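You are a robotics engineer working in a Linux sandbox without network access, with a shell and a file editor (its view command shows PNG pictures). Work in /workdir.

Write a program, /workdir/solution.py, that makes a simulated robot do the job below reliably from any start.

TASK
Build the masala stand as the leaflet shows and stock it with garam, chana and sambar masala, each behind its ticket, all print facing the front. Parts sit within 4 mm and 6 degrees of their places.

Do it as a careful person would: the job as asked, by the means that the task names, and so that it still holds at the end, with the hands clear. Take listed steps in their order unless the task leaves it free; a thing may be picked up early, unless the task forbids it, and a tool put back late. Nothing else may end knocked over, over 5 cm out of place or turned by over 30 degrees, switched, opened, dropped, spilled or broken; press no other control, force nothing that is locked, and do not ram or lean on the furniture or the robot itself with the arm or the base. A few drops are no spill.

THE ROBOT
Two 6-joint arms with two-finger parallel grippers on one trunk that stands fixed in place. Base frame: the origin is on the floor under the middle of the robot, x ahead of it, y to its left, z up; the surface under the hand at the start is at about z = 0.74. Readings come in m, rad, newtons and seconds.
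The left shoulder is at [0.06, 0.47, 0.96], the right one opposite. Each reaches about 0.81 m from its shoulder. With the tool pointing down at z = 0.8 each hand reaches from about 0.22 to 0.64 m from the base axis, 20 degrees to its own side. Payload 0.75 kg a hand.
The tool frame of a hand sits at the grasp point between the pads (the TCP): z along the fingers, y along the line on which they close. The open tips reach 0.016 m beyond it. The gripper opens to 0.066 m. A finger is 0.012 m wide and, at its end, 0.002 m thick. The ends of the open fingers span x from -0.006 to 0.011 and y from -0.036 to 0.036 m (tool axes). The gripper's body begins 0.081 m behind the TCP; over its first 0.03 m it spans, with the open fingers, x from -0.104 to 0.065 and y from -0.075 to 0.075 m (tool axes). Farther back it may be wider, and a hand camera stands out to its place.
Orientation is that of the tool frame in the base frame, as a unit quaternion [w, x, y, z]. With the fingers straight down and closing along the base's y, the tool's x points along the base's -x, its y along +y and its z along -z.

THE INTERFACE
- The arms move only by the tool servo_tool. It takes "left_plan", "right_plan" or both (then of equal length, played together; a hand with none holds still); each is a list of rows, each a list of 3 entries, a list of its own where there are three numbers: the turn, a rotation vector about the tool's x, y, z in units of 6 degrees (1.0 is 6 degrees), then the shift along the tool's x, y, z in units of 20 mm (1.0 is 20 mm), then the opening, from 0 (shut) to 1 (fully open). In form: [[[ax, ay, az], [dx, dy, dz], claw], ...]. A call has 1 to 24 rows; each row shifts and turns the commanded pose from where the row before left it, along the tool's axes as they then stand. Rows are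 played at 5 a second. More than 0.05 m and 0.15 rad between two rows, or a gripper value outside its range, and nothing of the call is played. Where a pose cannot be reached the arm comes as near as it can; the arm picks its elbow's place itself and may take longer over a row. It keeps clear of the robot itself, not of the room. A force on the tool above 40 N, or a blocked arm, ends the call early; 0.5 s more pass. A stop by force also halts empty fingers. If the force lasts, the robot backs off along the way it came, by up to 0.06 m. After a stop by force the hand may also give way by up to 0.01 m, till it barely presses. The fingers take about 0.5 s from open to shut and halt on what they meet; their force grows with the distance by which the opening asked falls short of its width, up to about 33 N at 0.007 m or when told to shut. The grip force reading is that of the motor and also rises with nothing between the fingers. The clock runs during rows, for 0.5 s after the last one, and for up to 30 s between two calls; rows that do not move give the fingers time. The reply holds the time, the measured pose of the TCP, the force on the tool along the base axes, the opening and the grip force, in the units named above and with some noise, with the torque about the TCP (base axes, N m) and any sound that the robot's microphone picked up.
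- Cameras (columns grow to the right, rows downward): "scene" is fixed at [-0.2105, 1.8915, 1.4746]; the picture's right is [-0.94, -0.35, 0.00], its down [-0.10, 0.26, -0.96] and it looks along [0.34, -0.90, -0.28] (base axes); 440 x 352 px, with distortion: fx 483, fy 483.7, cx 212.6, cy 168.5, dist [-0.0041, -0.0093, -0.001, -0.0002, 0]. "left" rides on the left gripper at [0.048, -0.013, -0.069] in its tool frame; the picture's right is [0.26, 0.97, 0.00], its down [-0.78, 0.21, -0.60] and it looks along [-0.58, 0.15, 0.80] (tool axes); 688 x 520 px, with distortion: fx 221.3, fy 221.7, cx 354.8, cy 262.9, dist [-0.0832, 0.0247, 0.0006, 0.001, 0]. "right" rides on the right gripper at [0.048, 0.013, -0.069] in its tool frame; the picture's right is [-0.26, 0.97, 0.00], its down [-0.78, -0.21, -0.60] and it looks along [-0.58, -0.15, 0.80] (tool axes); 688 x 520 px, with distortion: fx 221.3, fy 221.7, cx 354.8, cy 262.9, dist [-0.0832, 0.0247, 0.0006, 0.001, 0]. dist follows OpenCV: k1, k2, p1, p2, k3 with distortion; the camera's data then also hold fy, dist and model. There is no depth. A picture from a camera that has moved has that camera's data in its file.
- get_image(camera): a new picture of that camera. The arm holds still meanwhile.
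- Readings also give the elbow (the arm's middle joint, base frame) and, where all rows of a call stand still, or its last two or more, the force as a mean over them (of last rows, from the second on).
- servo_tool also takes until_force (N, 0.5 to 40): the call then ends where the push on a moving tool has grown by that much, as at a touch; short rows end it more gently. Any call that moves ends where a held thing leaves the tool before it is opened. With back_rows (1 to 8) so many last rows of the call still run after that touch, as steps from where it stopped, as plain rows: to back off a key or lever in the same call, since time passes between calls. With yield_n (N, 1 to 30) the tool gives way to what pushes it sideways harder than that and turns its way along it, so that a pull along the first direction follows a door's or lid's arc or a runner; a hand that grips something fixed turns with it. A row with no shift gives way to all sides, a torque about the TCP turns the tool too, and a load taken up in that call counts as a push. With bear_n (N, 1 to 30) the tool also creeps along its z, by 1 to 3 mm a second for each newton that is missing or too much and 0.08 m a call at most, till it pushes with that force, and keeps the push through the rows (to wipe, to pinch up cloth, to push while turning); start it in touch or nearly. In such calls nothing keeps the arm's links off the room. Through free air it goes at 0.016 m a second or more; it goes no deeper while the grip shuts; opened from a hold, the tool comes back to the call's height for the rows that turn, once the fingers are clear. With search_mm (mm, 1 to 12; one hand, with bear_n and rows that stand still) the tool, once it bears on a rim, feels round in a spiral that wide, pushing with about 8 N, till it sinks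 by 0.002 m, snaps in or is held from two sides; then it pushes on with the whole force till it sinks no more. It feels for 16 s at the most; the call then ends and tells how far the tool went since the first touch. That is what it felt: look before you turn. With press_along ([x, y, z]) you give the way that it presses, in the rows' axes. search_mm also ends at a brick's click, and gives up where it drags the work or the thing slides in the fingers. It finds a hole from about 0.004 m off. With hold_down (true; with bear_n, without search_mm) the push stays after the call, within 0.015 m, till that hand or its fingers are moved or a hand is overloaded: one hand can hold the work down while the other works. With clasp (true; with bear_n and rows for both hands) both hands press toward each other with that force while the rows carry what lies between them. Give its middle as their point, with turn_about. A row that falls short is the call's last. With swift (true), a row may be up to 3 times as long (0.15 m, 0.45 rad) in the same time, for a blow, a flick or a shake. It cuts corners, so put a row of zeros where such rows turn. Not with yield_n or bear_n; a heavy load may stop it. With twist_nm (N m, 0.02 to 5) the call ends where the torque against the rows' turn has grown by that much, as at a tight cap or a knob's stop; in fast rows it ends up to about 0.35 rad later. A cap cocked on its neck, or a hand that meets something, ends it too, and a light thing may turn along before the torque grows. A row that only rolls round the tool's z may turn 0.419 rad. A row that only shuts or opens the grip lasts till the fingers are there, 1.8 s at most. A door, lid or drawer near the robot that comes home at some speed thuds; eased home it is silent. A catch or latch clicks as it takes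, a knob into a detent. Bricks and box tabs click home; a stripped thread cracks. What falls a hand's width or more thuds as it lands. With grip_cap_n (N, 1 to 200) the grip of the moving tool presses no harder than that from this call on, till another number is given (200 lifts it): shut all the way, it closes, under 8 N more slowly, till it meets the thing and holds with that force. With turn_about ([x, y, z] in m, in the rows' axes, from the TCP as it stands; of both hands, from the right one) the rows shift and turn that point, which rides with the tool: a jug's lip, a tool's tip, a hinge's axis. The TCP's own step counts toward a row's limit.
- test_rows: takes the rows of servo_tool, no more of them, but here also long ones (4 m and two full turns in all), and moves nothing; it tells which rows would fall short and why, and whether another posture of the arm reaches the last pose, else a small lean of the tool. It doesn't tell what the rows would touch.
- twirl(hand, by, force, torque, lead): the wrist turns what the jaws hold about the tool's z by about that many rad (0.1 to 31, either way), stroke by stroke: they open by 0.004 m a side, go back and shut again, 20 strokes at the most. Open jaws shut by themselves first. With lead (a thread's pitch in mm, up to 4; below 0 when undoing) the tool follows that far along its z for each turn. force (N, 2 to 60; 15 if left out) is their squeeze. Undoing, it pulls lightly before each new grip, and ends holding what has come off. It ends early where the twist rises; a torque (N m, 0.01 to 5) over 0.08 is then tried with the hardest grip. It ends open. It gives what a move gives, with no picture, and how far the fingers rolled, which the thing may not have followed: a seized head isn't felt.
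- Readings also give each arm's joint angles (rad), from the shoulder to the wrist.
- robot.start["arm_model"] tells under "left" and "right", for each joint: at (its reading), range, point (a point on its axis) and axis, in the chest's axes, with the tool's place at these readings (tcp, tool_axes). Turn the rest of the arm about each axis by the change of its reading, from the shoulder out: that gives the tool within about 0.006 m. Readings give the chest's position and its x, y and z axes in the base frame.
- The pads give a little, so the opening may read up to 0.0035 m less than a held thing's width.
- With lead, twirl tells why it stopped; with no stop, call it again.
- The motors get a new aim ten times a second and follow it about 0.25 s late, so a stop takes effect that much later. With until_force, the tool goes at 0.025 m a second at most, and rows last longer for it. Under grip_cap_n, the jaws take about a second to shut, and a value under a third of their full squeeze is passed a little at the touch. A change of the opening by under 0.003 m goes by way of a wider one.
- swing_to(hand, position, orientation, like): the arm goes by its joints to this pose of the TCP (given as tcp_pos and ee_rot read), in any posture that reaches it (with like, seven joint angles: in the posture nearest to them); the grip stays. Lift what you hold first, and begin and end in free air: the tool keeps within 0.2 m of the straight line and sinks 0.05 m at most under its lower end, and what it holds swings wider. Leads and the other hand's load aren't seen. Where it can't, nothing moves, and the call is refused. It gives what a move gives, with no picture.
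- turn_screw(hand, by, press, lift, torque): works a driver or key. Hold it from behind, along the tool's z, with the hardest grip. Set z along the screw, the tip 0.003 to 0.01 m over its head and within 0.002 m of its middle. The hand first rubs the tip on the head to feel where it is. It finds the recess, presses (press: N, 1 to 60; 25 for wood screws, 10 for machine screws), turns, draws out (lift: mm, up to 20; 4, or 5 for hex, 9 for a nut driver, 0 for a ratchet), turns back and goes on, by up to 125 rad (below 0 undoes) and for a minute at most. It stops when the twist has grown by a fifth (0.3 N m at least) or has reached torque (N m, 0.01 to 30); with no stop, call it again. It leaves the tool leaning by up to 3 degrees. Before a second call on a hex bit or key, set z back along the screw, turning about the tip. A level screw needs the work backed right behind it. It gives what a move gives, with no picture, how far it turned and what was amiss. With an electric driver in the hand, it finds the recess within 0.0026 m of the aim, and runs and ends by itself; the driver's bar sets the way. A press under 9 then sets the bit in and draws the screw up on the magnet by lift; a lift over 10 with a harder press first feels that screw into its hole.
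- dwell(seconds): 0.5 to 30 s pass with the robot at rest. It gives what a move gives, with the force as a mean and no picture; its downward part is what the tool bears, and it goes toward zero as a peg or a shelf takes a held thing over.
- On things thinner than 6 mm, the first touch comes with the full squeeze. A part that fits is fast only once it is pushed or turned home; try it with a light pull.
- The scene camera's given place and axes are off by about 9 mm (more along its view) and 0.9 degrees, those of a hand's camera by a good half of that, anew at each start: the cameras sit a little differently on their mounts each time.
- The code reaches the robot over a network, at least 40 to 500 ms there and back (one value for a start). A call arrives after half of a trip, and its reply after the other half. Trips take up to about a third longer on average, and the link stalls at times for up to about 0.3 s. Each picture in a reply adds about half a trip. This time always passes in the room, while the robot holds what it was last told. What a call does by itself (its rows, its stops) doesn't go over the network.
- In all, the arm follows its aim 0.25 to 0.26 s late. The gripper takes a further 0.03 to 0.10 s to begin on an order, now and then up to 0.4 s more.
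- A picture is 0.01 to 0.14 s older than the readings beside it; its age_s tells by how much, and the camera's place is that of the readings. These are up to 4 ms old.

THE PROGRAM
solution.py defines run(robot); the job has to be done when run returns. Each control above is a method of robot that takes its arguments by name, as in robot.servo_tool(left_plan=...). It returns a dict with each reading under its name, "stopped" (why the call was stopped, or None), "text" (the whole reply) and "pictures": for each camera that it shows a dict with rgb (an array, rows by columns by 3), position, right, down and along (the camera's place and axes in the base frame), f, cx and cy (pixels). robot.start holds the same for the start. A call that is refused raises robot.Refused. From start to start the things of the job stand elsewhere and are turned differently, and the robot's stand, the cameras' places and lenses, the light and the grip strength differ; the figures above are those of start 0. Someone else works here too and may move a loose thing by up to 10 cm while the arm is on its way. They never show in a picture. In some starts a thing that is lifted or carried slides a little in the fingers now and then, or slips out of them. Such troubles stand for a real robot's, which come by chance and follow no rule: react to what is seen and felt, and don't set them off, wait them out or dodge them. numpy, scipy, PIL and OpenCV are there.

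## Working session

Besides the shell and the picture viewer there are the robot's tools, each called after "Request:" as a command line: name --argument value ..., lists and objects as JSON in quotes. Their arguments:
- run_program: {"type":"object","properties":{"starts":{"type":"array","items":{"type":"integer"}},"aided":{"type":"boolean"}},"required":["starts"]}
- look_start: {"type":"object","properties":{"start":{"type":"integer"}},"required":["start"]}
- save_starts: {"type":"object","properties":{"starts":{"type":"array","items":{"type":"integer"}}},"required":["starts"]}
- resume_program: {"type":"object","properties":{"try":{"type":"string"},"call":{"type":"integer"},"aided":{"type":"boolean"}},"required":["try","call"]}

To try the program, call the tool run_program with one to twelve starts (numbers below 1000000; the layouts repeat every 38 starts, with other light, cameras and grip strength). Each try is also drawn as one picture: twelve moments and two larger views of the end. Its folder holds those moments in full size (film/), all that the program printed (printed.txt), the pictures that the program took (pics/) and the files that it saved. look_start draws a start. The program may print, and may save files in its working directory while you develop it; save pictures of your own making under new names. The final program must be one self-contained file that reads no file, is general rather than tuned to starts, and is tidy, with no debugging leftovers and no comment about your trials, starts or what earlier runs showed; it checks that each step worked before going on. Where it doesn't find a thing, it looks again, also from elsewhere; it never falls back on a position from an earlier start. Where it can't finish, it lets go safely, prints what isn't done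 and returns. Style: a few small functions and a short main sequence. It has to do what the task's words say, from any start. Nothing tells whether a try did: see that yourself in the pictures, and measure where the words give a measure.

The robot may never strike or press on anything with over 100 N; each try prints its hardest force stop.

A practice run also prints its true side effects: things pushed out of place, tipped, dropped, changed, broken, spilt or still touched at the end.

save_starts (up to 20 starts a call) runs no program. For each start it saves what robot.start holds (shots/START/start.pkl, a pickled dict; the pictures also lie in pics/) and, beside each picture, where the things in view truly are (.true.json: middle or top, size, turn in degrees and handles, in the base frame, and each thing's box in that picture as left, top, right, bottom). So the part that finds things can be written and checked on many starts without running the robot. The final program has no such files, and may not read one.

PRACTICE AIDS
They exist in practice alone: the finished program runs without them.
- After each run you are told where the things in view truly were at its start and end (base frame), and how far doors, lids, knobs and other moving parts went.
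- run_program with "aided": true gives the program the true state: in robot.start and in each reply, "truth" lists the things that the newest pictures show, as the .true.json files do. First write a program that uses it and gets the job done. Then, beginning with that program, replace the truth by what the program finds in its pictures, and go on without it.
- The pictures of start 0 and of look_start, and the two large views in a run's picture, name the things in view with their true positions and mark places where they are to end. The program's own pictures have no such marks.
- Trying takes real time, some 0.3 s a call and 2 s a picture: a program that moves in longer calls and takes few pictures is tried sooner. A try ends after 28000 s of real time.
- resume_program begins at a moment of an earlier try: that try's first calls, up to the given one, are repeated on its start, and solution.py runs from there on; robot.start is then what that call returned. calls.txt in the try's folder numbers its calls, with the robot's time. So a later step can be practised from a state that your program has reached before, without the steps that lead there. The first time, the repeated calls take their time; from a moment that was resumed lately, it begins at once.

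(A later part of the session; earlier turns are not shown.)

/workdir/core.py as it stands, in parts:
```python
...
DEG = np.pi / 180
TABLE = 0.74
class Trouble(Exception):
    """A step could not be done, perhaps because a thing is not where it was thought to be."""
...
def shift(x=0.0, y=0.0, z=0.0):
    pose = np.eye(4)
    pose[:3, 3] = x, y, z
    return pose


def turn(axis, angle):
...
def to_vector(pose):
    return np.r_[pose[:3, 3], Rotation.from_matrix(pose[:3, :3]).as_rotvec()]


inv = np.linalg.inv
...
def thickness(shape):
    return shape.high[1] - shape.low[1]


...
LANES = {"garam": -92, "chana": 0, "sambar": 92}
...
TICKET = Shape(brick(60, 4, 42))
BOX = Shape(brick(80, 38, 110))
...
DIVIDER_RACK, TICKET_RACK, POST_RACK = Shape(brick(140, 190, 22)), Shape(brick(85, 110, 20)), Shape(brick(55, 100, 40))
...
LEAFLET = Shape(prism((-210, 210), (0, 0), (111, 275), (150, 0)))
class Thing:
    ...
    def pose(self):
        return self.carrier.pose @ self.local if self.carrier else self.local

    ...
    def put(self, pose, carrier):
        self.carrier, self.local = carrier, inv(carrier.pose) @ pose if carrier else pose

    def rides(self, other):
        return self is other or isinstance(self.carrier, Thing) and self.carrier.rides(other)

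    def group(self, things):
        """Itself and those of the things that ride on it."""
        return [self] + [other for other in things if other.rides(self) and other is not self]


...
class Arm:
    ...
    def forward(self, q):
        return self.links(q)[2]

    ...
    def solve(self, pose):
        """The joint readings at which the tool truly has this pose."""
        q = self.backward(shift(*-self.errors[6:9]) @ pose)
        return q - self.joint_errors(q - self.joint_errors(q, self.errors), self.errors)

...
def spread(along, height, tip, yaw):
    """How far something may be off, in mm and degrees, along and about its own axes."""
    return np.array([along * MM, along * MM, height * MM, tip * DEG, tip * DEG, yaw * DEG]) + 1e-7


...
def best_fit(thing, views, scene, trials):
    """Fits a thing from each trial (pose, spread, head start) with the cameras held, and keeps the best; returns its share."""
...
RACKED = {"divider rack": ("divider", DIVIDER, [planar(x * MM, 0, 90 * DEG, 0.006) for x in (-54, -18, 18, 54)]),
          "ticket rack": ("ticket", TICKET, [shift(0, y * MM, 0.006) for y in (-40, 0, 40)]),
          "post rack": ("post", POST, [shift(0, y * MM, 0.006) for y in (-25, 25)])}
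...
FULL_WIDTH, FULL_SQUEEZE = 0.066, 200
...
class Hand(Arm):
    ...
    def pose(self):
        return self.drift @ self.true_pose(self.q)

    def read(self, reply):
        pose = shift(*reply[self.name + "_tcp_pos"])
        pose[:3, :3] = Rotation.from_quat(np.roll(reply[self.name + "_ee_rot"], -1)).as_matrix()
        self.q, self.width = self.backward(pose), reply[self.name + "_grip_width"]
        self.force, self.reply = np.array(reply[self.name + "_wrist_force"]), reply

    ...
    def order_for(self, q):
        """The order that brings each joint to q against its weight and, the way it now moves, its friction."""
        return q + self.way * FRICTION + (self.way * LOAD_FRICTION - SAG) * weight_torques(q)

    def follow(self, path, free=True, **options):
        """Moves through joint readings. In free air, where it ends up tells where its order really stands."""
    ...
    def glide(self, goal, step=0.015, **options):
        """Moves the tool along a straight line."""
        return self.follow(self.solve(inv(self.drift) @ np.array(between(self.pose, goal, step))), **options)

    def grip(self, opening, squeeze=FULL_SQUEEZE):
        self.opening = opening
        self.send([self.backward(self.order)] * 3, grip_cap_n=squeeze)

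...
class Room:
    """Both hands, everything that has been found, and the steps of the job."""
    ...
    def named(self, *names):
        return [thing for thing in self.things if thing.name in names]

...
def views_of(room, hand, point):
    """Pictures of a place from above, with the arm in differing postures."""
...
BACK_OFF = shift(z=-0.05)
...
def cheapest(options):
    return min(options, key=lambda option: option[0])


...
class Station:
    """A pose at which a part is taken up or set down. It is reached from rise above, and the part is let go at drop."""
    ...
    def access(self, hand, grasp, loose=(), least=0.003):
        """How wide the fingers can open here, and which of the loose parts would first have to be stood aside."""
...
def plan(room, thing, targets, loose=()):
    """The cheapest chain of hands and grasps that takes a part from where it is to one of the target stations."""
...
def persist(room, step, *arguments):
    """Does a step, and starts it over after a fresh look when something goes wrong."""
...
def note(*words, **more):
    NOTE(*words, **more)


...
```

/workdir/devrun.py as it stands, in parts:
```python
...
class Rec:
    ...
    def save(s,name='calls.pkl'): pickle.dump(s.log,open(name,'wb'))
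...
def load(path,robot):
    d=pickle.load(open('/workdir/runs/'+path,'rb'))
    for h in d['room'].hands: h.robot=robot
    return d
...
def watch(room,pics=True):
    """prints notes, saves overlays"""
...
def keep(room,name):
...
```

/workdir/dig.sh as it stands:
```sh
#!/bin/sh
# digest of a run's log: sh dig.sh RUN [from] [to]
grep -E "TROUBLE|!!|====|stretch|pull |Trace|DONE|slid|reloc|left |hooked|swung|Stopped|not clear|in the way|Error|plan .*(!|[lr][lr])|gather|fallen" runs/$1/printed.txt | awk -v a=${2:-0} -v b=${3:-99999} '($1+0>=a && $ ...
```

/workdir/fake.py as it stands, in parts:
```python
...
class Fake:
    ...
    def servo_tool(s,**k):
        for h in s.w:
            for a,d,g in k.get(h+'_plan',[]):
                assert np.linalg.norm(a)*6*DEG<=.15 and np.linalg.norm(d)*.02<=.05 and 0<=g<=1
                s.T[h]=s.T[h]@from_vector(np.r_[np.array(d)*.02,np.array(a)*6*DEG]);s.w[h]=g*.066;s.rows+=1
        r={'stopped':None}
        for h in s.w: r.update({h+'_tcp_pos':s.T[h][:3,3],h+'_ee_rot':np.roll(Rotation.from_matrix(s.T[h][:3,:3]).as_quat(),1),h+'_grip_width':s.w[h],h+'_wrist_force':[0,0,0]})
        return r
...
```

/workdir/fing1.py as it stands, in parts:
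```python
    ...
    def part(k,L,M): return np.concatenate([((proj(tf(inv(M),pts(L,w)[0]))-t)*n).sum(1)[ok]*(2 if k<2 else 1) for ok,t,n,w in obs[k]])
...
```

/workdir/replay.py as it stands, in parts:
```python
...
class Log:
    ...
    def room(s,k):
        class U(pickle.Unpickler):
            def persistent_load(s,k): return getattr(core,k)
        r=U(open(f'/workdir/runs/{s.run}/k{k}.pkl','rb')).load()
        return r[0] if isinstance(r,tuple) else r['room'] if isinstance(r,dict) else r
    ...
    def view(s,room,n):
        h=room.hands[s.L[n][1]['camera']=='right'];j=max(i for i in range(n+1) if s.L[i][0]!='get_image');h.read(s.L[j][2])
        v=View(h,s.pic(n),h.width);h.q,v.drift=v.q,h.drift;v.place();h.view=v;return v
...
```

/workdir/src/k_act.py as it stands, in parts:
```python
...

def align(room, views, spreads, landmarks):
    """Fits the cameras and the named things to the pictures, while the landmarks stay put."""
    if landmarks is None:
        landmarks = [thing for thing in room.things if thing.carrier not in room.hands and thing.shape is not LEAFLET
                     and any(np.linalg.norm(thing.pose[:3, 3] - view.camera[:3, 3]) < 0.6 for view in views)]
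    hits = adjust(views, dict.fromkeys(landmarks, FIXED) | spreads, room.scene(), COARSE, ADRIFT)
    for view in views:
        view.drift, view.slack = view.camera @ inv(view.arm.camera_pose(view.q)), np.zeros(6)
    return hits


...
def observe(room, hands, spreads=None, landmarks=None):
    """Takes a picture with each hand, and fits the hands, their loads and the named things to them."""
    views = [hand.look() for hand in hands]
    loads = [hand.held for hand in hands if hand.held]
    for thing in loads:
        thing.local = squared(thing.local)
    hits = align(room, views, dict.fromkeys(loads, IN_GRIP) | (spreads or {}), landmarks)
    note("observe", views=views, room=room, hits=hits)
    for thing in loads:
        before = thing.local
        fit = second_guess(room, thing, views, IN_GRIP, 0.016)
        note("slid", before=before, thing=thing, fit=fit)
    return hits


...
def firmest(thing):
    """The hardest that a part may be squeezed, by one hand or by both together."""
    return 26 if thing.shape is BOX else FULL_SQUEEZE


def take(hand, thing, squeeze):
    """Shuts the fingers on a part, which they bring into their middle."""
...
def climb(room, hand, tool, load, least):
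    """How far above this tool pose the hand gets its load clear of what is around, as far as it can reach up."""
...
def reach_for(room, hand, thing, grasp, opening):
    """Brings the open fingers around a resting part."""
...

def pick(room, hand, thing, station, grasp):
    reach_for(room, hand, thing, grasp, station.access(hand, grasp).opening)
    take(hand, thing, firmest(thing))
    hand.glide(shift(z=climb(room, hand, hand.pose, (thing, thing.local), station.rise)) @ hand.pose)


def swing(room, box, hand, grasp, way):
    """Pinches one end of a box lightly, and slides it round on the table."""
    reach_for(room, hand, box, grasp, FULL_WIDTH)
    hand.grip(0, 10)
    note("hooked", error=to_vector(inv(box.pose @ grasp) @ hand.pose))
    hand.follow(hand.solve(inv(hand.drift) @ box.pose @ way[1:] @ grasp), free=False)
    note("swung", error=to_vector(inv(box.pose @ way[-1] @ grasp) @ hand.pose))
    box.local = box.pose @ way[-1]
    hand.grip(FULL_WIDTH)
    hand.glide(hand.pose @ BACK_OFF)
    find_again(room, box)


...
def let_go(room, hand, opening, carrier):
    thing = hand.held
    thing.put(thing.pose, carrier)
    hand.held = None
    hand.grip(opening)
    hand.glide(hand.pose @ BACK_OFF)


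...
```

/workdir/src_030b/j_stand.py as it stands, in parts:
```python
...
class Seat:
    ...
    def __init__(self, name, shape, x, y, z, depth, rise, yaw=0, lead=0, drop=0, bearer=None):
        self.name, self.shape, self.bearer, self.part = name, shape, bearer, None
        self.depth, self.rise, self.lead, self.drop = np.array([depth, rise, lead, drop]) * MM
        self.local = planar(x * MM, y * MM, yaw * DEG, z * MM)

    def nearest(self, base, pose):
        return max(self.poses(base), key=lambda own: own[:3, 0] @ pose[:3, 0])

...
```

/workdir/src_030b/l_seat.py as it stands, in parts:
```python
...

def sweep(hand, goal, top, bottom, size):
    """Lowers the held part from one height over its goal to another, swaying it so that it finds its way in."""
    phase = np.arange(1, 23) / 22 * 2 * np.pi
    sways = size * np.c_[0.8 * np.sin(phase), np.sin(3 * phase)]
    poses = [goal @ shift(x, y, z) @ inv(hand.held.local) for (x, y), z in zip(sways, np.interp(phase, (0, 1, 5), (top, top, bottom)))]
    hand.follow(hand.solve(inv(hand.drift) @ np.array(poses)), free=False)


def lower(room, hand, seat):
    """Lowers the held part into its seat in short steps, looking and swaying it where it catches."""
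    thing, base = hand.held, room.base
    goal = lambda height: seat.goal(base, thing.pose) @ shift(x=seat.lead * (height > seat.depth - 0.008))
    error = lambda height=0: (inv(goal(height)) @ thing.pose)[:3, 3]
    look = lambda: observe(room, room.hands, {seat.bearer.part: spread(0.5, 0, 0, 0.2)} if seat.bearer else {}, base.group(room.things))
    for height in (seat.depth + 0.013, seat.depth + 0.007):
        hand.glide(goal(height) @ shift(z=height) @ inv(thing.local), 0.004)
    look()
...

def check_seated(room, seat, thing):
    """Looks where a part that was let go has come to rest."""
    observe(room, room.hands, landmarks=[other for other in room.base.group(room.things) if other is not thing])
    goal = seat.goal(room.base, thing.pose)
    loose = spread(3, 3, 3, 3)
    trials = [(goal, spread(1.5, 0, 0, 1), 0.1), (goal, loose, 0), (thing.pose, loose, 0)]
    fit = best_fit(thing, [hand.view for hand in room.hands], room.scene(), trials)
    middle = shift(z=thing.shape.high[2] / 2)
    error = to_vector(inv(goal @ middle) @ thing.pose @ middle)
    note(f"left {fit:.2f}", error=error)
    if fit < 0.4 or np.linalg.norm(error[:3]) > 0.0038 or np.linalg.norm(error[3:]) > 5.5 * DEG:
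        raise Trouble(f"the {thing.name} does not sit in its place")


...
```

View /workdir/v/a.png

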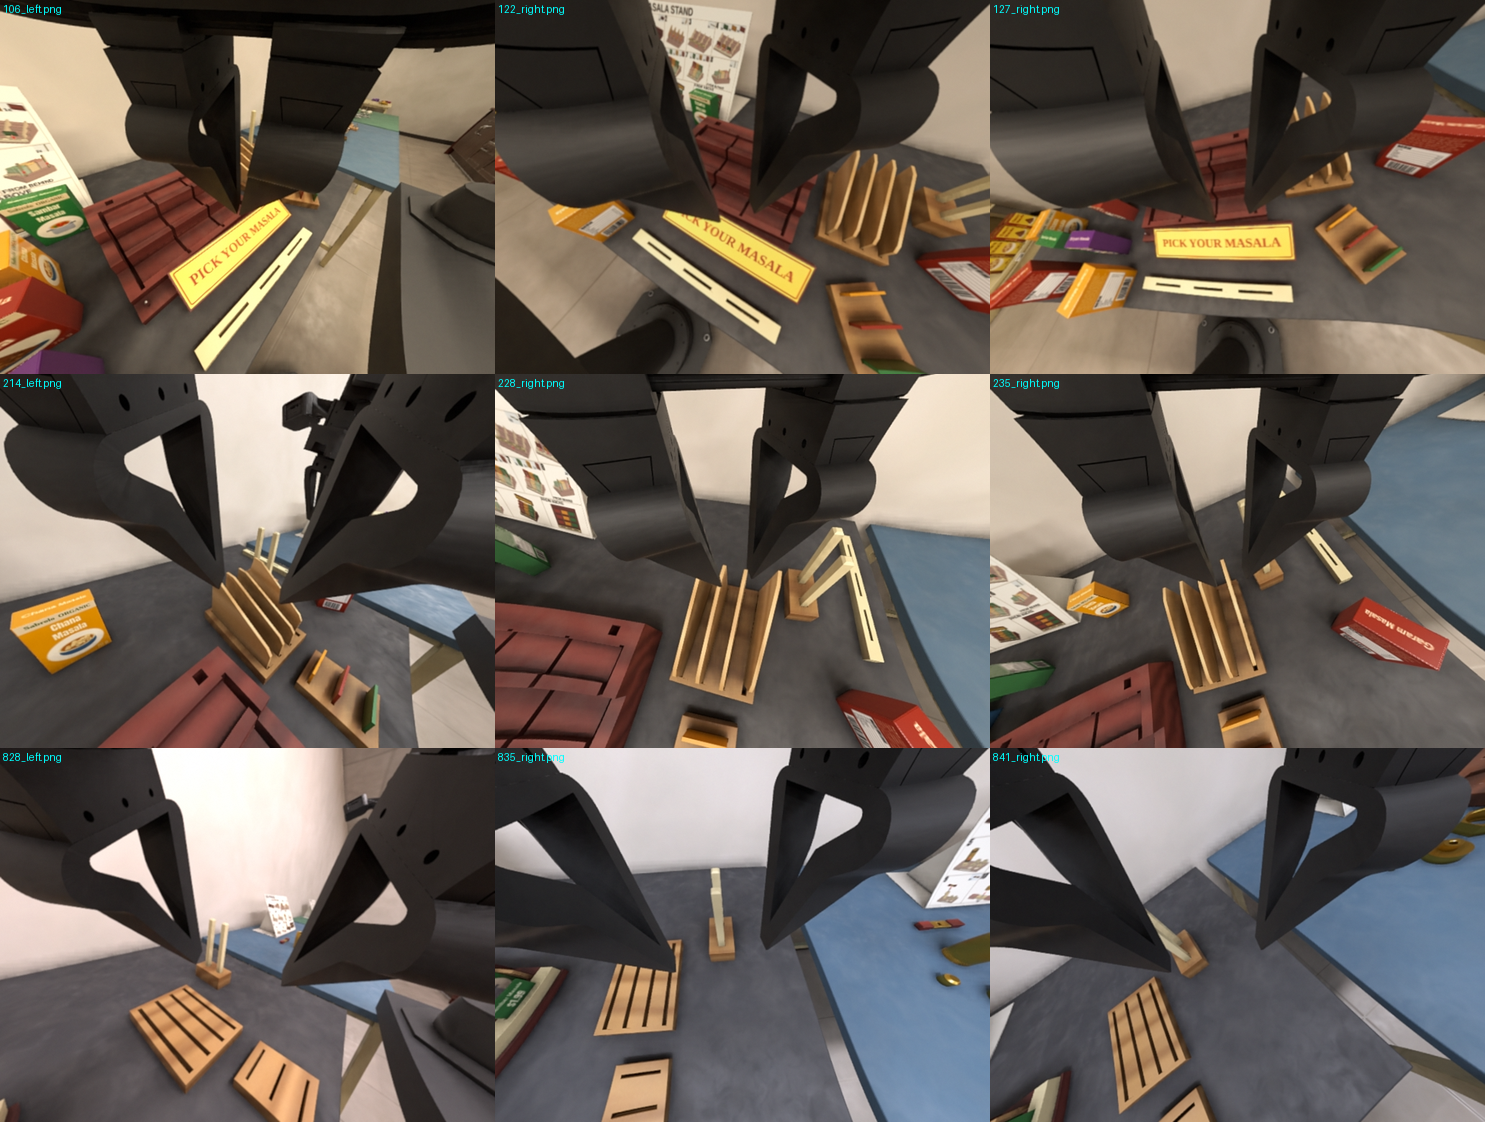

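```bash
cd /workdir; python - <<'E'
p='src/l_seat.py';s=open(p).read()
a=s.index('def lower(');b=s.index('def check_seated')
s=s[:a]+'''def watch_seat(room, seat):
    observe(room, room.hands, {seat.bearer.part: spread(0.5, 0, 0, 0.2)} if seat.bearer else {}, room.base.group(room.things))


def hover(room, hand, seat):
    """Holds the part just over its seat, as exactly as the pictures tell."""
    thing = hand.held
    goal = lambda: seat.goal(room.base, thing.pose) @ shift(x=seat.aside + seat.lead)
    for _ in range(3):
        for height in (seat.depth + 0.013, seat.depth + 0.007):
            hand.glide(goal() @ shift(z=height) @ inv(thing.local), 0.004)
        watch_seat(room, seat)
        error = to_vector(inv(goal()) @ thing.pose)
        note("hover", error=error)
        if np.abs(error[:2]).max() < 0.0017 and np.abs(error[3:]).max() < 1.5 * DEG:
            return


def sink(room, hand, seat, floor):
    """Lowers the held part to this height over its seat in short steps, swaying it where it catches; returns whether it got there."""
    thing, stuck, bias = hand.held, 0, np.zeros(3)
    offset = lambda: to_vector(inv(seat.goal(room.base, thing.pose)) @ thing.pose)
    while stuck < 5:
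        height = offset()[2]
        target = np.array([(seat.aside + seat.lead) * (height > seat.depth - 0.008), 0,
                           max(height - (0.007 if stuck else 0.009), floor - (0.001 if floor else 0.003))])
        goal = seat.goal(room.base, thing.pose) @ shift(*target - bias)
        if stuck:
            sweep(hand, goal, height + 0.001 - target[2], 0.002 + 0.0005 * stuck)
        else:
            hand.glide(goal @ inv(thing.local), 0.003, free=False)
        note("sweep" if stuck else "down", error=offset(), bias=bias)
        stuck = stuck + 1 if offset()[2] > height - 0.003 else 0
        miss = offset()[:3] - target
        bias = (bias + 0.5 * (miss - miss.clip(-0.001, 0.001)) * (1, 1, not stuck)).clip(-0.004, 0.004)
        if stuck or offset()[2] < floor + 0.002:
            watch_seat(room, seat)
            note("stuck" if stuck else "there", error=offset())
            if abs(offset()[4]) > 6 * DEG:
                break
            if offset()[2] < floor + (0.002 if floor else 0.0045):
                return True
    seat.aside = np.clip(seat.aside + 0.0015 * np.sign(offset()[4]), -0.003, 0.003)
    return False


def lower(room, hand, seat):
    """Lowers the held part into its seat, or else lifts it out again."""
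    hover(room, hand, seat)
    high = hand.pose
    if not all(sink(room, hand, seat, floor) for floor in [seat.depth - 0.012] * (seat.shape is BOX) + [seat.drop]):
        hand.glide(shift(z=high[2, 3] + seat.rise - seat.depth - hand.pose[2, 3]) @ hand.pose)
        raise Trouble(f"the {hand.held.name} does not go in")


'''+s[b:]
s=s.replace('''def sweep(hand, goal, top, bottom, size):
    """Lowers the held part from one height over its goal to another, swaying it so that it finds its way in."""''','''def sweep(hand, goal, height, size):
    """Lowers the held part from this height to its goal, swaying it so that it finds its way in."""''')
s=s.replace("(top, top, bottom)","(height, height, 0)")
open(p,'w').write(s)
p='src/j_stand.py';s=open(p).read()
s=s.replace("self.name, self.shape, self.bearer, self.part = name, shape, bearer, None","self.name, self.shape, self.bearer, self.part, self.aside = name, shape, bearer, None, 0")
s=s.replace("    def nearest(self, base, pose):\n        return max","    aside = 0\n\n    def nearest(self, base, pose):\n        return max")
open(p,'w').write(s)
p='src/k_act.py';s=open(p).read()
a=s.index('def pick(');b=s.index('def swing(')
s=s[:a]+'''def ease_out(hand, rack):
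    """Draws a ticket out of its slot, swaying it and leaning it toward the rack's middle so that it does not jam."""
    start = hand.held.pose
    lean = -(inv(start) @ rack.pose)[1, 3] / 0.04 / 0.095
    poses = [start @ shift(0, 0.0015 * (-1) ** (k // 2), z) @ turn(0, lean * (z + 0.003)) for k, z in enumerate(np.linspace(0, 0.014, 12))]
    hand.follow(hand.solve(inv(hand.drift) @ np.array(poses) @ inv(hand.held.local)), free=False)


def came_along(room, hand, rack, hung):
    """Whether a rack shows at this pose in the hand rather than where it stood."""
    observe(room, [hand], landmarks=landmarks_for(room, [hand], rack))
    stood, views, scene = rack.pose, [hand.view], room.scene()
    standing = best_fit(rack, views, scene, [(stood, spread(3, 0, 0, 3), 0)])
    trials = [(hand.held.pose @ turn(0, lean * DEG) @ hung, spread(2, 2, 3, 2), 0) for lean in (-6, 0, 6)]
    stood, hanging = rack.pose, best_fit(rack, views, scene, trials)
    note(f"rack {standing:.2f} {hanging:.2f}")
    rack.local = stood
    return hanging > max(standing + 0.1, 0.4)


def pick(room, hand, thing, station, grasp):
    """Takes up a resting part. If its rack comes along, both are put back."""
    opening, rack = station.access(hand, grasp).opening, thing.carrier
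    reach_for(room, hand, thing, grasp, opening)
    take(hand, thing, firmest(thing))
    low, rise = hand.pose, climb(room, hand, hand.pose, (thing, thing.local), station.rise)
    hung = rack and inv(thing.pose) @ rack.pose
    if rack and rack.shape is TICKET_RACK:
        ease_out(hand, rack)
    hand.glide(shift(z=rise) @ low)
    if rack and rack.name in RACKED and came_along(room, hand, rack, hung):
        hand.glide(shift(z=0.002) @ low, 0.005, free=False)
        let_go(room, hand, opening, rack)
        thing.local = thing.rested[1]
        raise Trouble(f"the {rack.name} came along", rack)


'''+s[b:]
s=s.replace('''def align(room, views, spreads, landmarks):
    """Fits the cameras and the named things to the pictures, while the landmarks stay put."""
    if landmarks is None:
        landmarks = [thing for thing in room.things if thing.carrier not in room.hands and thing.shape is not LEAFLET
                     and any(np.linalg.norm(thing.pose[:3, 3] - view.camera[:3, 3]) < 0.6 for view in views)]
''','''def landmarks_for(room, hands, doubtful=None):
    """The resting things near these hands, without one that is in doubt and what rides on it."""
    return [thing for thing in room.things if thing.carrier not in room.hands and thing.shape is not LEAFLET and not thing.rides(doubtful)
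            and any(np.linalg.norm((thing.pose - hand.pose @ hand.mount)[:3, 3]) < 0.6 for hand in hands)]


def align(room, views, spreads, landmarks):
    """Fits the cameras and the named things to the pictures, while the landmarks stay put."""
''')
s=s.replace("| (spreads or {}), landmarks)","| (spreads or {}), landmarks or landmarks_for(room, hands))")
open(p,'w').write(s)
E
sh build.sh; grep -n "====" runs/030_start77/printed.txt runs/030_start106/printed.txt runs/030_start96/printed.txt | cut -c1-90; sh dig.sh 030_start106 | head -30 | cut -c1-150
```

```text
runs/030_start77/printed.txt:91:231 ==== divider [46.  2.] t=787
runs/030_start77/printed.txt:193:363 ==== divider [-46.   2.] t=1278
runs/030_start77/printed.txt:305:514 ==== divider [138.   2.] t=1857
runs/030_start77/printed.txt:400:648 ==== divider [-138.    2.] t=2303
runs/030_start77/printed.txt:432:700 ==== rail [   0. -106.] t=2461
runs/030_start77/printed.txt:449:728 ==== sambar ticket [  92. -106.] t=2552
runs/030_start77/printed.txt:474:758 ==== chana ticket [   0. -106.] t=2664
runs/030_start77/printed.txt:598:904 ==== chana ticket [   0. -106.] t=3467
runs/030_start77/printed.txt:716:1040 ==== chana ticket [   0. -106.] t=4276
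runs/030_start77/printed.txt:834:1176 ==== chana ticket [   0. -106.] t=5101
runs/030_start77/printed.txt:951:1311 ==== chana ticket [   0. -106.] t=5881
runs/030_start106/printed.txt:60:366 ==== divider [-46.   2.] t=1293
runs/030_start106/printed.txt:89:402 ==== divider [46.  2.] t=1421
runs/030_start106/printed.txt:116:437 ==== divider [-138.    2.] t=1531
runs/030_start106/printed.txt:149:491 ==== divider [138.   2.] t=1718
runs/030_start106/printed.txt:174:526 ==== rail [   0. -106.] t=1837
runs/030_start106/printed.txt:194:558 ==== garam ticket [ -92. -106.] t=1954
runs/030_start106/printed.txt:212:587 ==== chana ticket [   0. -106.] t=2062
runs/030_start106/printed.txt:297:669 ==== chana ticket [   0. -106.] t=2547
runs/030_start106/printed.txt:314:669 ==== chana ticket [   0. -106.] t=2550
runs/030_start106/printed.txt:331:669 ==== chana ticket [   0. -106.] t=2553
runs/030_start106/printed.txt:348:669 ==== chana ticket [   0. -106.] t=2557
runs/030_start96/printed.txt:59:166 ==== divider [-138.    2.] t=634
runs/030_start96/printed.txt:84:201 ==== divider [-46.   2.] t=740
runs/030_start96/printed.txt:109:239 ==== divider [46.  2.] t=862
runs/030_start96/printed.txt:137:279 ==== divider [138.   2.] t=988
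runs/030_start96/printed.txt:168:322 ==== rail [   0. -106.] t=1151
runs/030_start96/printed.txt:185:351 ==== garam ticket [ -92. -106.] t=1263
runs/030_start96/printed.txt:209:384 ==== chana ticket [   0. -106.] t=1392
runs/030_start96/printed.txt:227:411 ==== sambar ticket [  92. -106.] t=1485
runs/030_start96/printed.txt:245:437 ==== garam [-92.  -53.5] t=1570
runs/030_start96/printed.txt:278:491 ==== chana [  0.  -53.5] t=1770
runs/030_start96/printed.txt:303:527 ==== sambar [ 92.  -53.5] t=1896
runs/030_start96/printed.txt:331:567 ==== garam [-92.    4.5] t=2043
runs/030_start96/printed.txt:363:619 ==== chana [0.  4.5] t=2215
runs/030_start96/printed.txt:395:670 ==== sambar [92.   4.5] t=2382

     98 TROUBLE not found on the table: other 
    198 TROUBLE not found on the table: other 
    264 stretch 0.691
    264 pull right (22, -24.5, 55, 13, 0) to [0.378, -0.047, -1.684] 0.551 ['sign', 'rail']
    366 relocated base True -2.4 -2.2 0.0 | 0.0 0.0 0.0 
    366 stretch 0.550
366 divider [-46. 2.] t=1293  => 402 0.84(-0.2,0.2,-0.0)
402 divider [46. 2.] t=1421  => 437 0.91(-0.2,0.6,-0.0)
437 divider [-138. 2.] t=1531 
    437 plan 6.7 divider rl (62,97,0,camdn) (35,86,60,camdn)
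    450 plan 6.2 divider rl (64,97,0,camdn) (35,86,60,camdn) => 491 0.71(-2.3,-0.4,0.0)
491 divider [138. 2.] t=1718  => 526 0.89(-0.4,0.4,0.0)
526 rail [ 0. -106.] t=1837 => 558 0.87(-0.1,-0.5,0.0)
558 garam ticket [ -92. -106.] => 587 0.77(-0.3,0.2,-0.0)
587 chana ticket [ 0. -106.]
    622 TROUBLE the chana ticket does not go in 
    645 TROUBLE the chana ticket does not go in 
    649 slid chana ticket 0.62 -0.5 -0.3 -0.0 | 0.8 2.3 1.3
    653 slid chana ticket 0.43 -0.2 -0.1 1.4 | 0.1 -0.9 0.2
    669 TROUBLE the chana ticket does not go in 
    669 TROUBLE no way is found to bring the chana ticket 
669 chana ticket [ 0. -106.]
669 chana ticket [ 0. -106.]
669 chana ticket [ 0. -106.]
669 chana ticket [ 0. -106.]
    Stopped because no way is found to bring the chana ticket. Not in place: chana ticket, sambar ticket, garam, c
    The right hand is not clear: no way is found to bring the chana ticket.
    DONE
```

```bash
cd /workdir; cat src/l_seat.py | head -70; grep -n "aside" src/j_stand.py
```

```text
# ---------------------------------------------------------------- seating parts

def sweep(hand, goal, height, size):
    """Lowers the held part from this height to its goal, swaying it so that it finds its way in."""
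    phase = np.arange(1, 23) / 22 * 2 * np.pi
    sways = size * np.c_[0.8 * np.sin(phase), np.sin(3 * phase)]
    poses = [goal @ shift(x, y, z) @ inv(hand.held.local) for (x, y), z in zip(sways, np.interp(phase, (0, 1, 5), (height, height, 0)))]
    hand.follow(hand.solve(inv(hand.drift) @ np.array(poses)), free=False)


def watch_seat(room, seat):
    observe(room, room.hands, {seat.bearer.part: spread(0.5, 0, 0, 0.2)} if seat.bearer else {}, room.base.group(room.things))


def hover(room, hand, seat):
    """Holds the part just over its seat, as exactly as the pictures tell."""
    thing = hand.held
    goal = lambda: seat.goal(room.base, thing.pose) @ shift(x=seat.aside + seat.lead)
    for _ in range(3):
        for height in (seat.depth + 0.013, seat.depth + 0.007):
            hand.glide(goal() @ shift(z=height) @ inv(thing.local), 0.004)
        watch_seat(room, seat)
        error = to_vector(inv(goal()) @ thing.pose)
        note("hover", error=error)
        if np.abs(error[:2]).max() < 0.0017 and np.abs(error[3:]).max() < 1.5 * DEG:
            return


def sink(room, hand, seat, floor):
    """Lowers the held part to this height over its seat in short steps, swaying it where it catches; returns whether it got there."""
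    thing, stuck, bias = hand.held, 0, np.zeros(3)
    offset = lambda: to_vector(inv(seat.goal(room.base, thing.pose)) @ thing.pose)
    while stuck < 5:
        height = offset()[2]
        target = np.array([(seat.aside + seat.lead) * (height > seat.depth - 0.008), 0,
                           max(height - (0.007 if stuck else 0.009), floor - (0.001 if floor else 0.003))])
        goal = seat.goal(room.base, thing.pose) @ shift(*target - bias)
        if stuck:
            sweep(hand, goal, height + 0.001 - target[2], 0.002 + 0.0005 * stuck)
        else:
            hand.glide(goal @ inv(thing.local), 0.003, free=False)
        note("sweep" if stuck else "down", error=offset(), bias=bias)
        stuck = stuck + 1 if offset()[2] > height - 0.003 else 0
        miss = offset()[:3] - target
        bias = (bias + 0.5 * (miss - miss.clip(-0.001, 0.001)) * (1, 1, not stuck)).clip(-0.004, 0.004)
        if stuck or offset()[2] < floor + 0.002:
            watch_seat(room, seat)
            note("stuck" if stuck else "there", error=offset())
            if abs(offset()[4]) > 6 * DEG:
                break
            if offset()[2] < floor + (0.002 if floor else 0.0045):
                return True
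    seat.aside = np.clip(seat.aside + 0.0015 * np.sign(offset()[4]), -0.003, 0.003)
    return False


def lower(room, hand, seat):
    """Lowers the held part into its seat, or else lifts it out again."""
    hover(room, hand, seat)
    high = hand.pose
    if not all(sink(room, hand, seat, floor) for floor in [seat.depth - 0.012] * (seat.shape is BOX) + [seat.drop]):
        hand.glide(shift(z=high[2, 3] + seat.rise - seat.depth - hand.pose[2, 3]) @ hand.pose)
        raise Trouble(f"the {hand.held.name} does not go in")


def check_seated(room, seat, thing):
    """Looks where a part that was let go has come to rest."""
    observe(room, room.hands, landmarks=[other for other in room.base.group(room.things) if other is not thing])
    goal = seat.goal(room.base, thing.pose)
    loose = spread(3, 3, 3, 3)
9:        self.name, self.shape, self.bearer, self.part, self.aside = name, shape, bearer, None, 0
13:    aside = 0
191:        raise Trouble(f"there is no room to stand the {thing.name} aside")
```

```bash
cd /workdir; for r in runs/030_* runs/029_* runs/028_*; do echo $r $(wc -l < $r/calls.txt) $(ls $r/pics | grep -c png) $(grep -o "t=[0-9]*" $r/printed.txt | tail -1); done; sh dig.sh 030_start78 | cut -c1-120 | head -60; tail -3 runs/030_start78/calls.txt
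```

```text
runs/030_start106 673 251 t=2557
runs/030_start112 256 95
runs/030_start77 1461 612 t=5881
runs/030_start78 1384 435 t=5721
runs/030_start89 380 140 t=557
runs/030_start96 943 286 t=2382
runs/029_start39 535 191
runs/029_start40 330 105
runs/029_start51 300 96
runs/029_start58 106 43
runs/029_start68 228 76
runs/029_start74 294 113
runs/028_start19 699 208 t=1479
runs/028_start3 309 103 t=891
runs/028_start7 830 283 t=2194
runs/028_start8 423 139 t=828

     69 stretch 0.686
     69 pull left (22, -24.5, 55, 13, 0) to [0.416, 0.184, -1.679] 0.556 ['sign', 'rail', 'chana']
    130 TROUBLE the base is not where it was 
    158 relocated base True -8.9 -55.3 -0.0 | -0.0 -0.0 -0.8 
    158 stretch 0.656
    158 pull left (70, -24.5, 55, 13, 0) to [0.411, 0.181, -1.686] 0.555 []
    220 relocated base True 1.0 -1.2 0.0 | 0.0 0.0 -0.0 
    220 stretch 0.584
    220 pull left (-85, 103, 80, 38, 0) to [0.422, 0.19, -1.803] 0.576 []
    283 relocated base True 1.5 0.0 0.0 | 0.0 0.0 0.1 
    283 stretch 0.574
283 divider [138. 2.] t=1073  => 316 0.89(0.7,-0.4,-0.0)
316 divider [46. 2.] t=1192 
    316 plan 7.4 divider rl (5,75,52,camdn) (62,97,0,camdn)
    328 plan 5.4 divider rl (6,76,52,camdn) (62,97,0,camdn) => 370 0.88(0.0,0.0,-0.0)
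370 divider [-46. 2.] t=1383 
    370 plan 7.3 divider rl (5,75,52,camdn) (62,97,0,camdn)
    381 plan 5.2 divider rl (6,76,52,camdn) (62,97,0,camdn) => 424 0.94(0.1,-0.1,-0.0)
424 divider [-138. 2.] t=1576 
    424 plan 7.3 divider rl (-35,60,52,camdn) (35,86,0,camdn)
    436 plan 4.8 divider rl (-34,61,52,camdn) (35,86,0,camdn)
    460 slid divider 0.92 1.9 -0.1 1.2 | 0.0 2.4 0.6 => 477 0.85(0.1,0.0,-0.0)
477 rail [ 0. -106.] t=1775
    477 plan 8.6 rail rl (45,16,45,camup) (0,16,20,camdn)
    488 plan 5.5 rail rl (44,15,45,camup) (0,16,20,camdn)
    504 plan 12.8 rail lrl (2,9,20,camdn) (45,16,60,camup) (0,16,10,camdn)
    522 plan 5.2 rail rl (45,15,60,camup) (0,16,10,camdn) => 556 0.90(-0.5,-0.1,0.0)
556 sambar ticket [ 92. -106.] => 587 0.71(1.1,0.6,-0.0)
587 chana ticket [ 0. -106.]
    587 plan 7.8 chana ticket rl (16,32,40,camup) (-16,32,28,camdn)
    599 plan 6.4 chana ticket rl (17,31,40,camup) (-16,32,28,camdn) => 632 0.82(0.1,0.2,-0.0)
632 garam ticket [ -92. -106.]
    632 plan 7.4 garam ticket rl (16,32,52,camup) (-16,32,20,camdn)
    642 plan 6.0 garam ticket rl (16,32,52,camup) (-16,32,20,camdn) => 678 0.90(-0.5,-0.2,-0.0)
678 sambar [ 92. -53.5] t=2502
    710 slid sambar 0.67 -2.2 -0.6 0.9 | 0.3 -2.7 -0.3
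    717 TROUBLE the sambar does not go in 
    742 TROUBLE the sambar does not go in 
    767 TROUBLE the sambar does not go in 
    795 TROUBLE the sambar does not go in 
    823 TROUBLE the sambar does not go in 
823 sambar [ 92. -53.5] t=3378
    851 TROUBLE the sambar does not go in 
    858 slid sambar 0.48 -0.2 0.1 -1.0 | 0.3 2.0 -0.2
    879 TROUBLE the sambar does not go in  => 906 0.77(0.4,-1.0,-0.0)
906 chana [ 0. -53.5] t=3847 => 942 0.81(-0.3,1.1,-0.0)
942 garam [-92. -53.5] t=3991  => 976 0.87(0.5,-0.7,-0.0)
976 sambar [92. 4.5] t=4129  => 1010 0.83(-0.6,2.2,0.0)
1010 chana [0. 4.5] t=4280  => 1042 0.89(-1.4,-0.2,-0.0)
1042 garam [-92. 4.5] t=4399  => 1072 0.84(0.1,-1.0,0.0)
1072 sambar [92. 62.] t=4518 
    1072 plan 11.6 sambar lrl (0,95,35,camdn) (-25,60,90,camup) (0,95,20,camdn)
    1081 plan 10.9 sambar lrl (-2,95,35,camdn) (-25,60,90,camup) (0,95,20,camdn)
    1100 plan 5.3 sambar rl (-22,65,89,camup) (0,95,20,camdn) => 1145 0.72(-0.0,0.6,-0.0)
1145 chana [ 0. 62.] t=4841
    1156 hooked -0.2 -1.1 0.6 | 0.1 -0.2 -0.2 l:w43.1 F-6,1,4
    1157 swung 2.8 -0.0 1.5 | 0.0 0.2 -0.1 l:w38.3 F5,-1,0
    1178 relocated chana True 13.8 16.6 -0.0 | -0.0 -0.0 29.2  => 1208 0.85(-0.2,0.3,0.0)
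1208 garam [-92. 62.] t=5077 
1382 3339.5 s servo_tool
1383 3343.0 s servo_tool
1384 3343.4 s get_image
```

```bash
cd /workdir; for r in runs/018_* runs/019_*; do echo "$r $(date -r $r/survey.pkl +%H:%M:%S 2>/dev/null) $(date -r $r/calls.txt +%H:%M:%S) $(wc -l < $r/calls.txt) $(tail -1 $r/calls.txt)"; done; free -m; for r in 030_start96 030_start78; do tail -1 runs/$r/calls.txt; done; python - <<'E'
import pickle,re
for run in ('030_start96','030_start78'):
    L=pickle.load(open(f'/workdir/runs/{run}/calls.pkl','rb'))
    rows=sum(len(k.get('left_plan',k.get('right_plan',[]))) for n,k,r in L if n=='servo_tool');n=sum(n=='servo_tool' for n,k,r in L)
    print(run,len(L),'servo',n,'rows',rows,'pics',sum(n=='get_image' for n,k,r in L),L[-2][2].get('time_s'))
E
```

```text
runs/018_start11 13:51:35 00:00:00 66 66 149.1 s get_image
runs/018_start13 13:51:19 00:00:00 67 67 154.4 s get_image
runs/018_start14 13:51:37 00:00:00 65 65 143.8 s get_image
runs/018_start15 13:50:09 00:00:00 65 65 133.7 s get_image
runs/018_start16 13:51:36 00:00:00 64 64 153.3 s get_image
runs/018_start17 13:51:15 00:00:00 64 64 168.4 s get_image
runs/018_start18 13:50:44 00:00:00 66 66 165.9 s get_image
runs/018_start19 13:50:15 00:00:00 66 66 133.1 s get_image
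runs/018_start20 13:50:44 00:00:00 62 62 141.8 s get_image
runs/018_start21 13:51:31 00:00:00 67 67 138.8 s get_image
runs/018_start22 13:51:04 00:00:00 66 66 137.7 s get_image
runs/018_start23 13:50:17 00:00:00 67 67 137.9 s get_image
runs/019_start24 13:57:45 00:00:00 66 66 134.6 s get_image
runs/019_start25 13:59:06 00:00:00 65 65 162.8 s get_image
runs/019_start26 13:58:29 00:00:00 67 67 146.2 s get_image
runs/019_start27 13:58:28 00:00:00 66 66 138.2 s get_image
runs/019_start28 13:59:02 00:00:00 65 65 150.4 s get_image
runs/019_start29 13:59:01 00:00:00 66 66 133.5 s get_image
runs/019_start30 13:58:43 00:00:00 65 65 150.2 s get_image
runs/019_start31 13:58:36 00:00:00 65 65 154.3 s get_image
runs/019_start32 13:57:42 00:00:00 65 65 132.4 s get_image
runs/019_start33 13:58:58 00:00:00 65 65 136.1 s get_image
runs/019_start34 13:57:53 00:00:00 65 65 141.9 s get_image
runs/019_start35 13:57:53 00:00:00 66 66 141.8 s get_image
               total        used        free      shared  buff/cache   available
Mem:            3984         301        3751          13         111        3683
Swap:              0           0           0
943 2265.6 s get_image
1384 3343.4 s get_image
030_start96 944 servo 660 rows 7253 pics 283 2265.4
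030_start78 1385 servo 952 rows 9770 pics 432 3343.0
```

```bash
cd /workdir; cat > solution.py <<'E'
import sys; sys.path.insert(0,'/workdir')
import core,resource
from core import *
from devrun import *
def trial(room,robot,things,mode):
    best=cheapest(plan(room,t,[Station(room,t,t.pose)]) for t in things)
    if not best.chain: print('no plan',things[0].name);return
    (hand,grasp),thing=best.chain[0],best.thing
    try:
        pick(room,hand,thing,best.source,grasp)
        d=(hand.shoulder-hand.pose[:3,3])*(1,1,0);d/=np.linalg.norm(d);d=turn(2,np.random.uniform(-1.5,1.5))[:3,:3]@d
        if mode==1:
            path=[hand.solve(inv(hand.drift)@shift(*(d*.012+(0,0,.016))*k)@hand.pose) for k in range(1,6)]
            poses=[hand.order]+[hand.forward(hand.order_for(q)) for q in path];steps=[to_vector(inv(a)@b) for a,b in zip(poses,poses[1:])]
            hand.opening=thickness(thing.shape)+.006
            rows=[[(s[3:]/(6*DEG)).tolist(),(s[:3]/.02).tolist(),hand.opening/FULL_WIDTH] for s in steps]
            thing.put(thing.pose,None);hand.held=None
            hand.read(robot.servo_tool(**{hand.name+'_plan':rows}));hand.order=poses[-1]
        else:
            thing.put(thing.pose,None);hand.held=None;hand.grip(thickness(thing.shape)+.004)
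    except Trouble as t:
        print(len(robot.log)-1,'TROUBLE',t,flush=True)
        if 'slipped' not in str(t): return
        mode='real'
    hand.grip(min(FULL_WIDTH,thickness(thing.shape)+.024));hand.glide(hand.pose@BACK_OFF)
    k=len(robot.log)-1;thing.name+='?';keep(room,f'd{k}');room.things.remove(thing)
    place=thing.pose[:3,3]*(1,1,0)+(0,0,TABLE+.02)
    views=[v for h in room.hands for v in views_of(room,h,place)]
    print(k,len(robot.log)-1,'DROP',thing.name,mode,(thing.pose[:3,3]*1e3).round(),flush=True)
def run(robot):
    robot=Rec(robot);room=Room(robot);watch(room,False)
    try:
        persist(room,survey)
        ends=[t for t in room.things if t.shape is TICKET and abs(t.local[1,3])>.02]
        for things in ([ends[0]],room.named(*LANES),room.named('divider'),room.named('post'),room.named(np.random.choice(['sign','sign','rail'])),[ends[1]]):
            try: trial(room,robot,things,np.random.randint(2))
            except Trouble as t: print('TROUBLE',t)
    except Exception: traceback.print_exc(file=sys.stdout)
    robot.save();print('RSS',resource.getrusage(0).ru_maxrss//1024,'cpu',time.process_time())
    print(' '*2500)
E
OMP_NUM_THREADS=1 timeout 300 python t31.py 1 2>&1 | tail -3 | cut -c1-200
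```

```text
1 0.721 l r 0.575 0.567 |D r r r rl |R r |S r w0.39 r w0.39 r w0.61 l l l l l l w0.97 lrl(12.7) <3s,44> l rl |P r rl w0.89 |S l 37s
```

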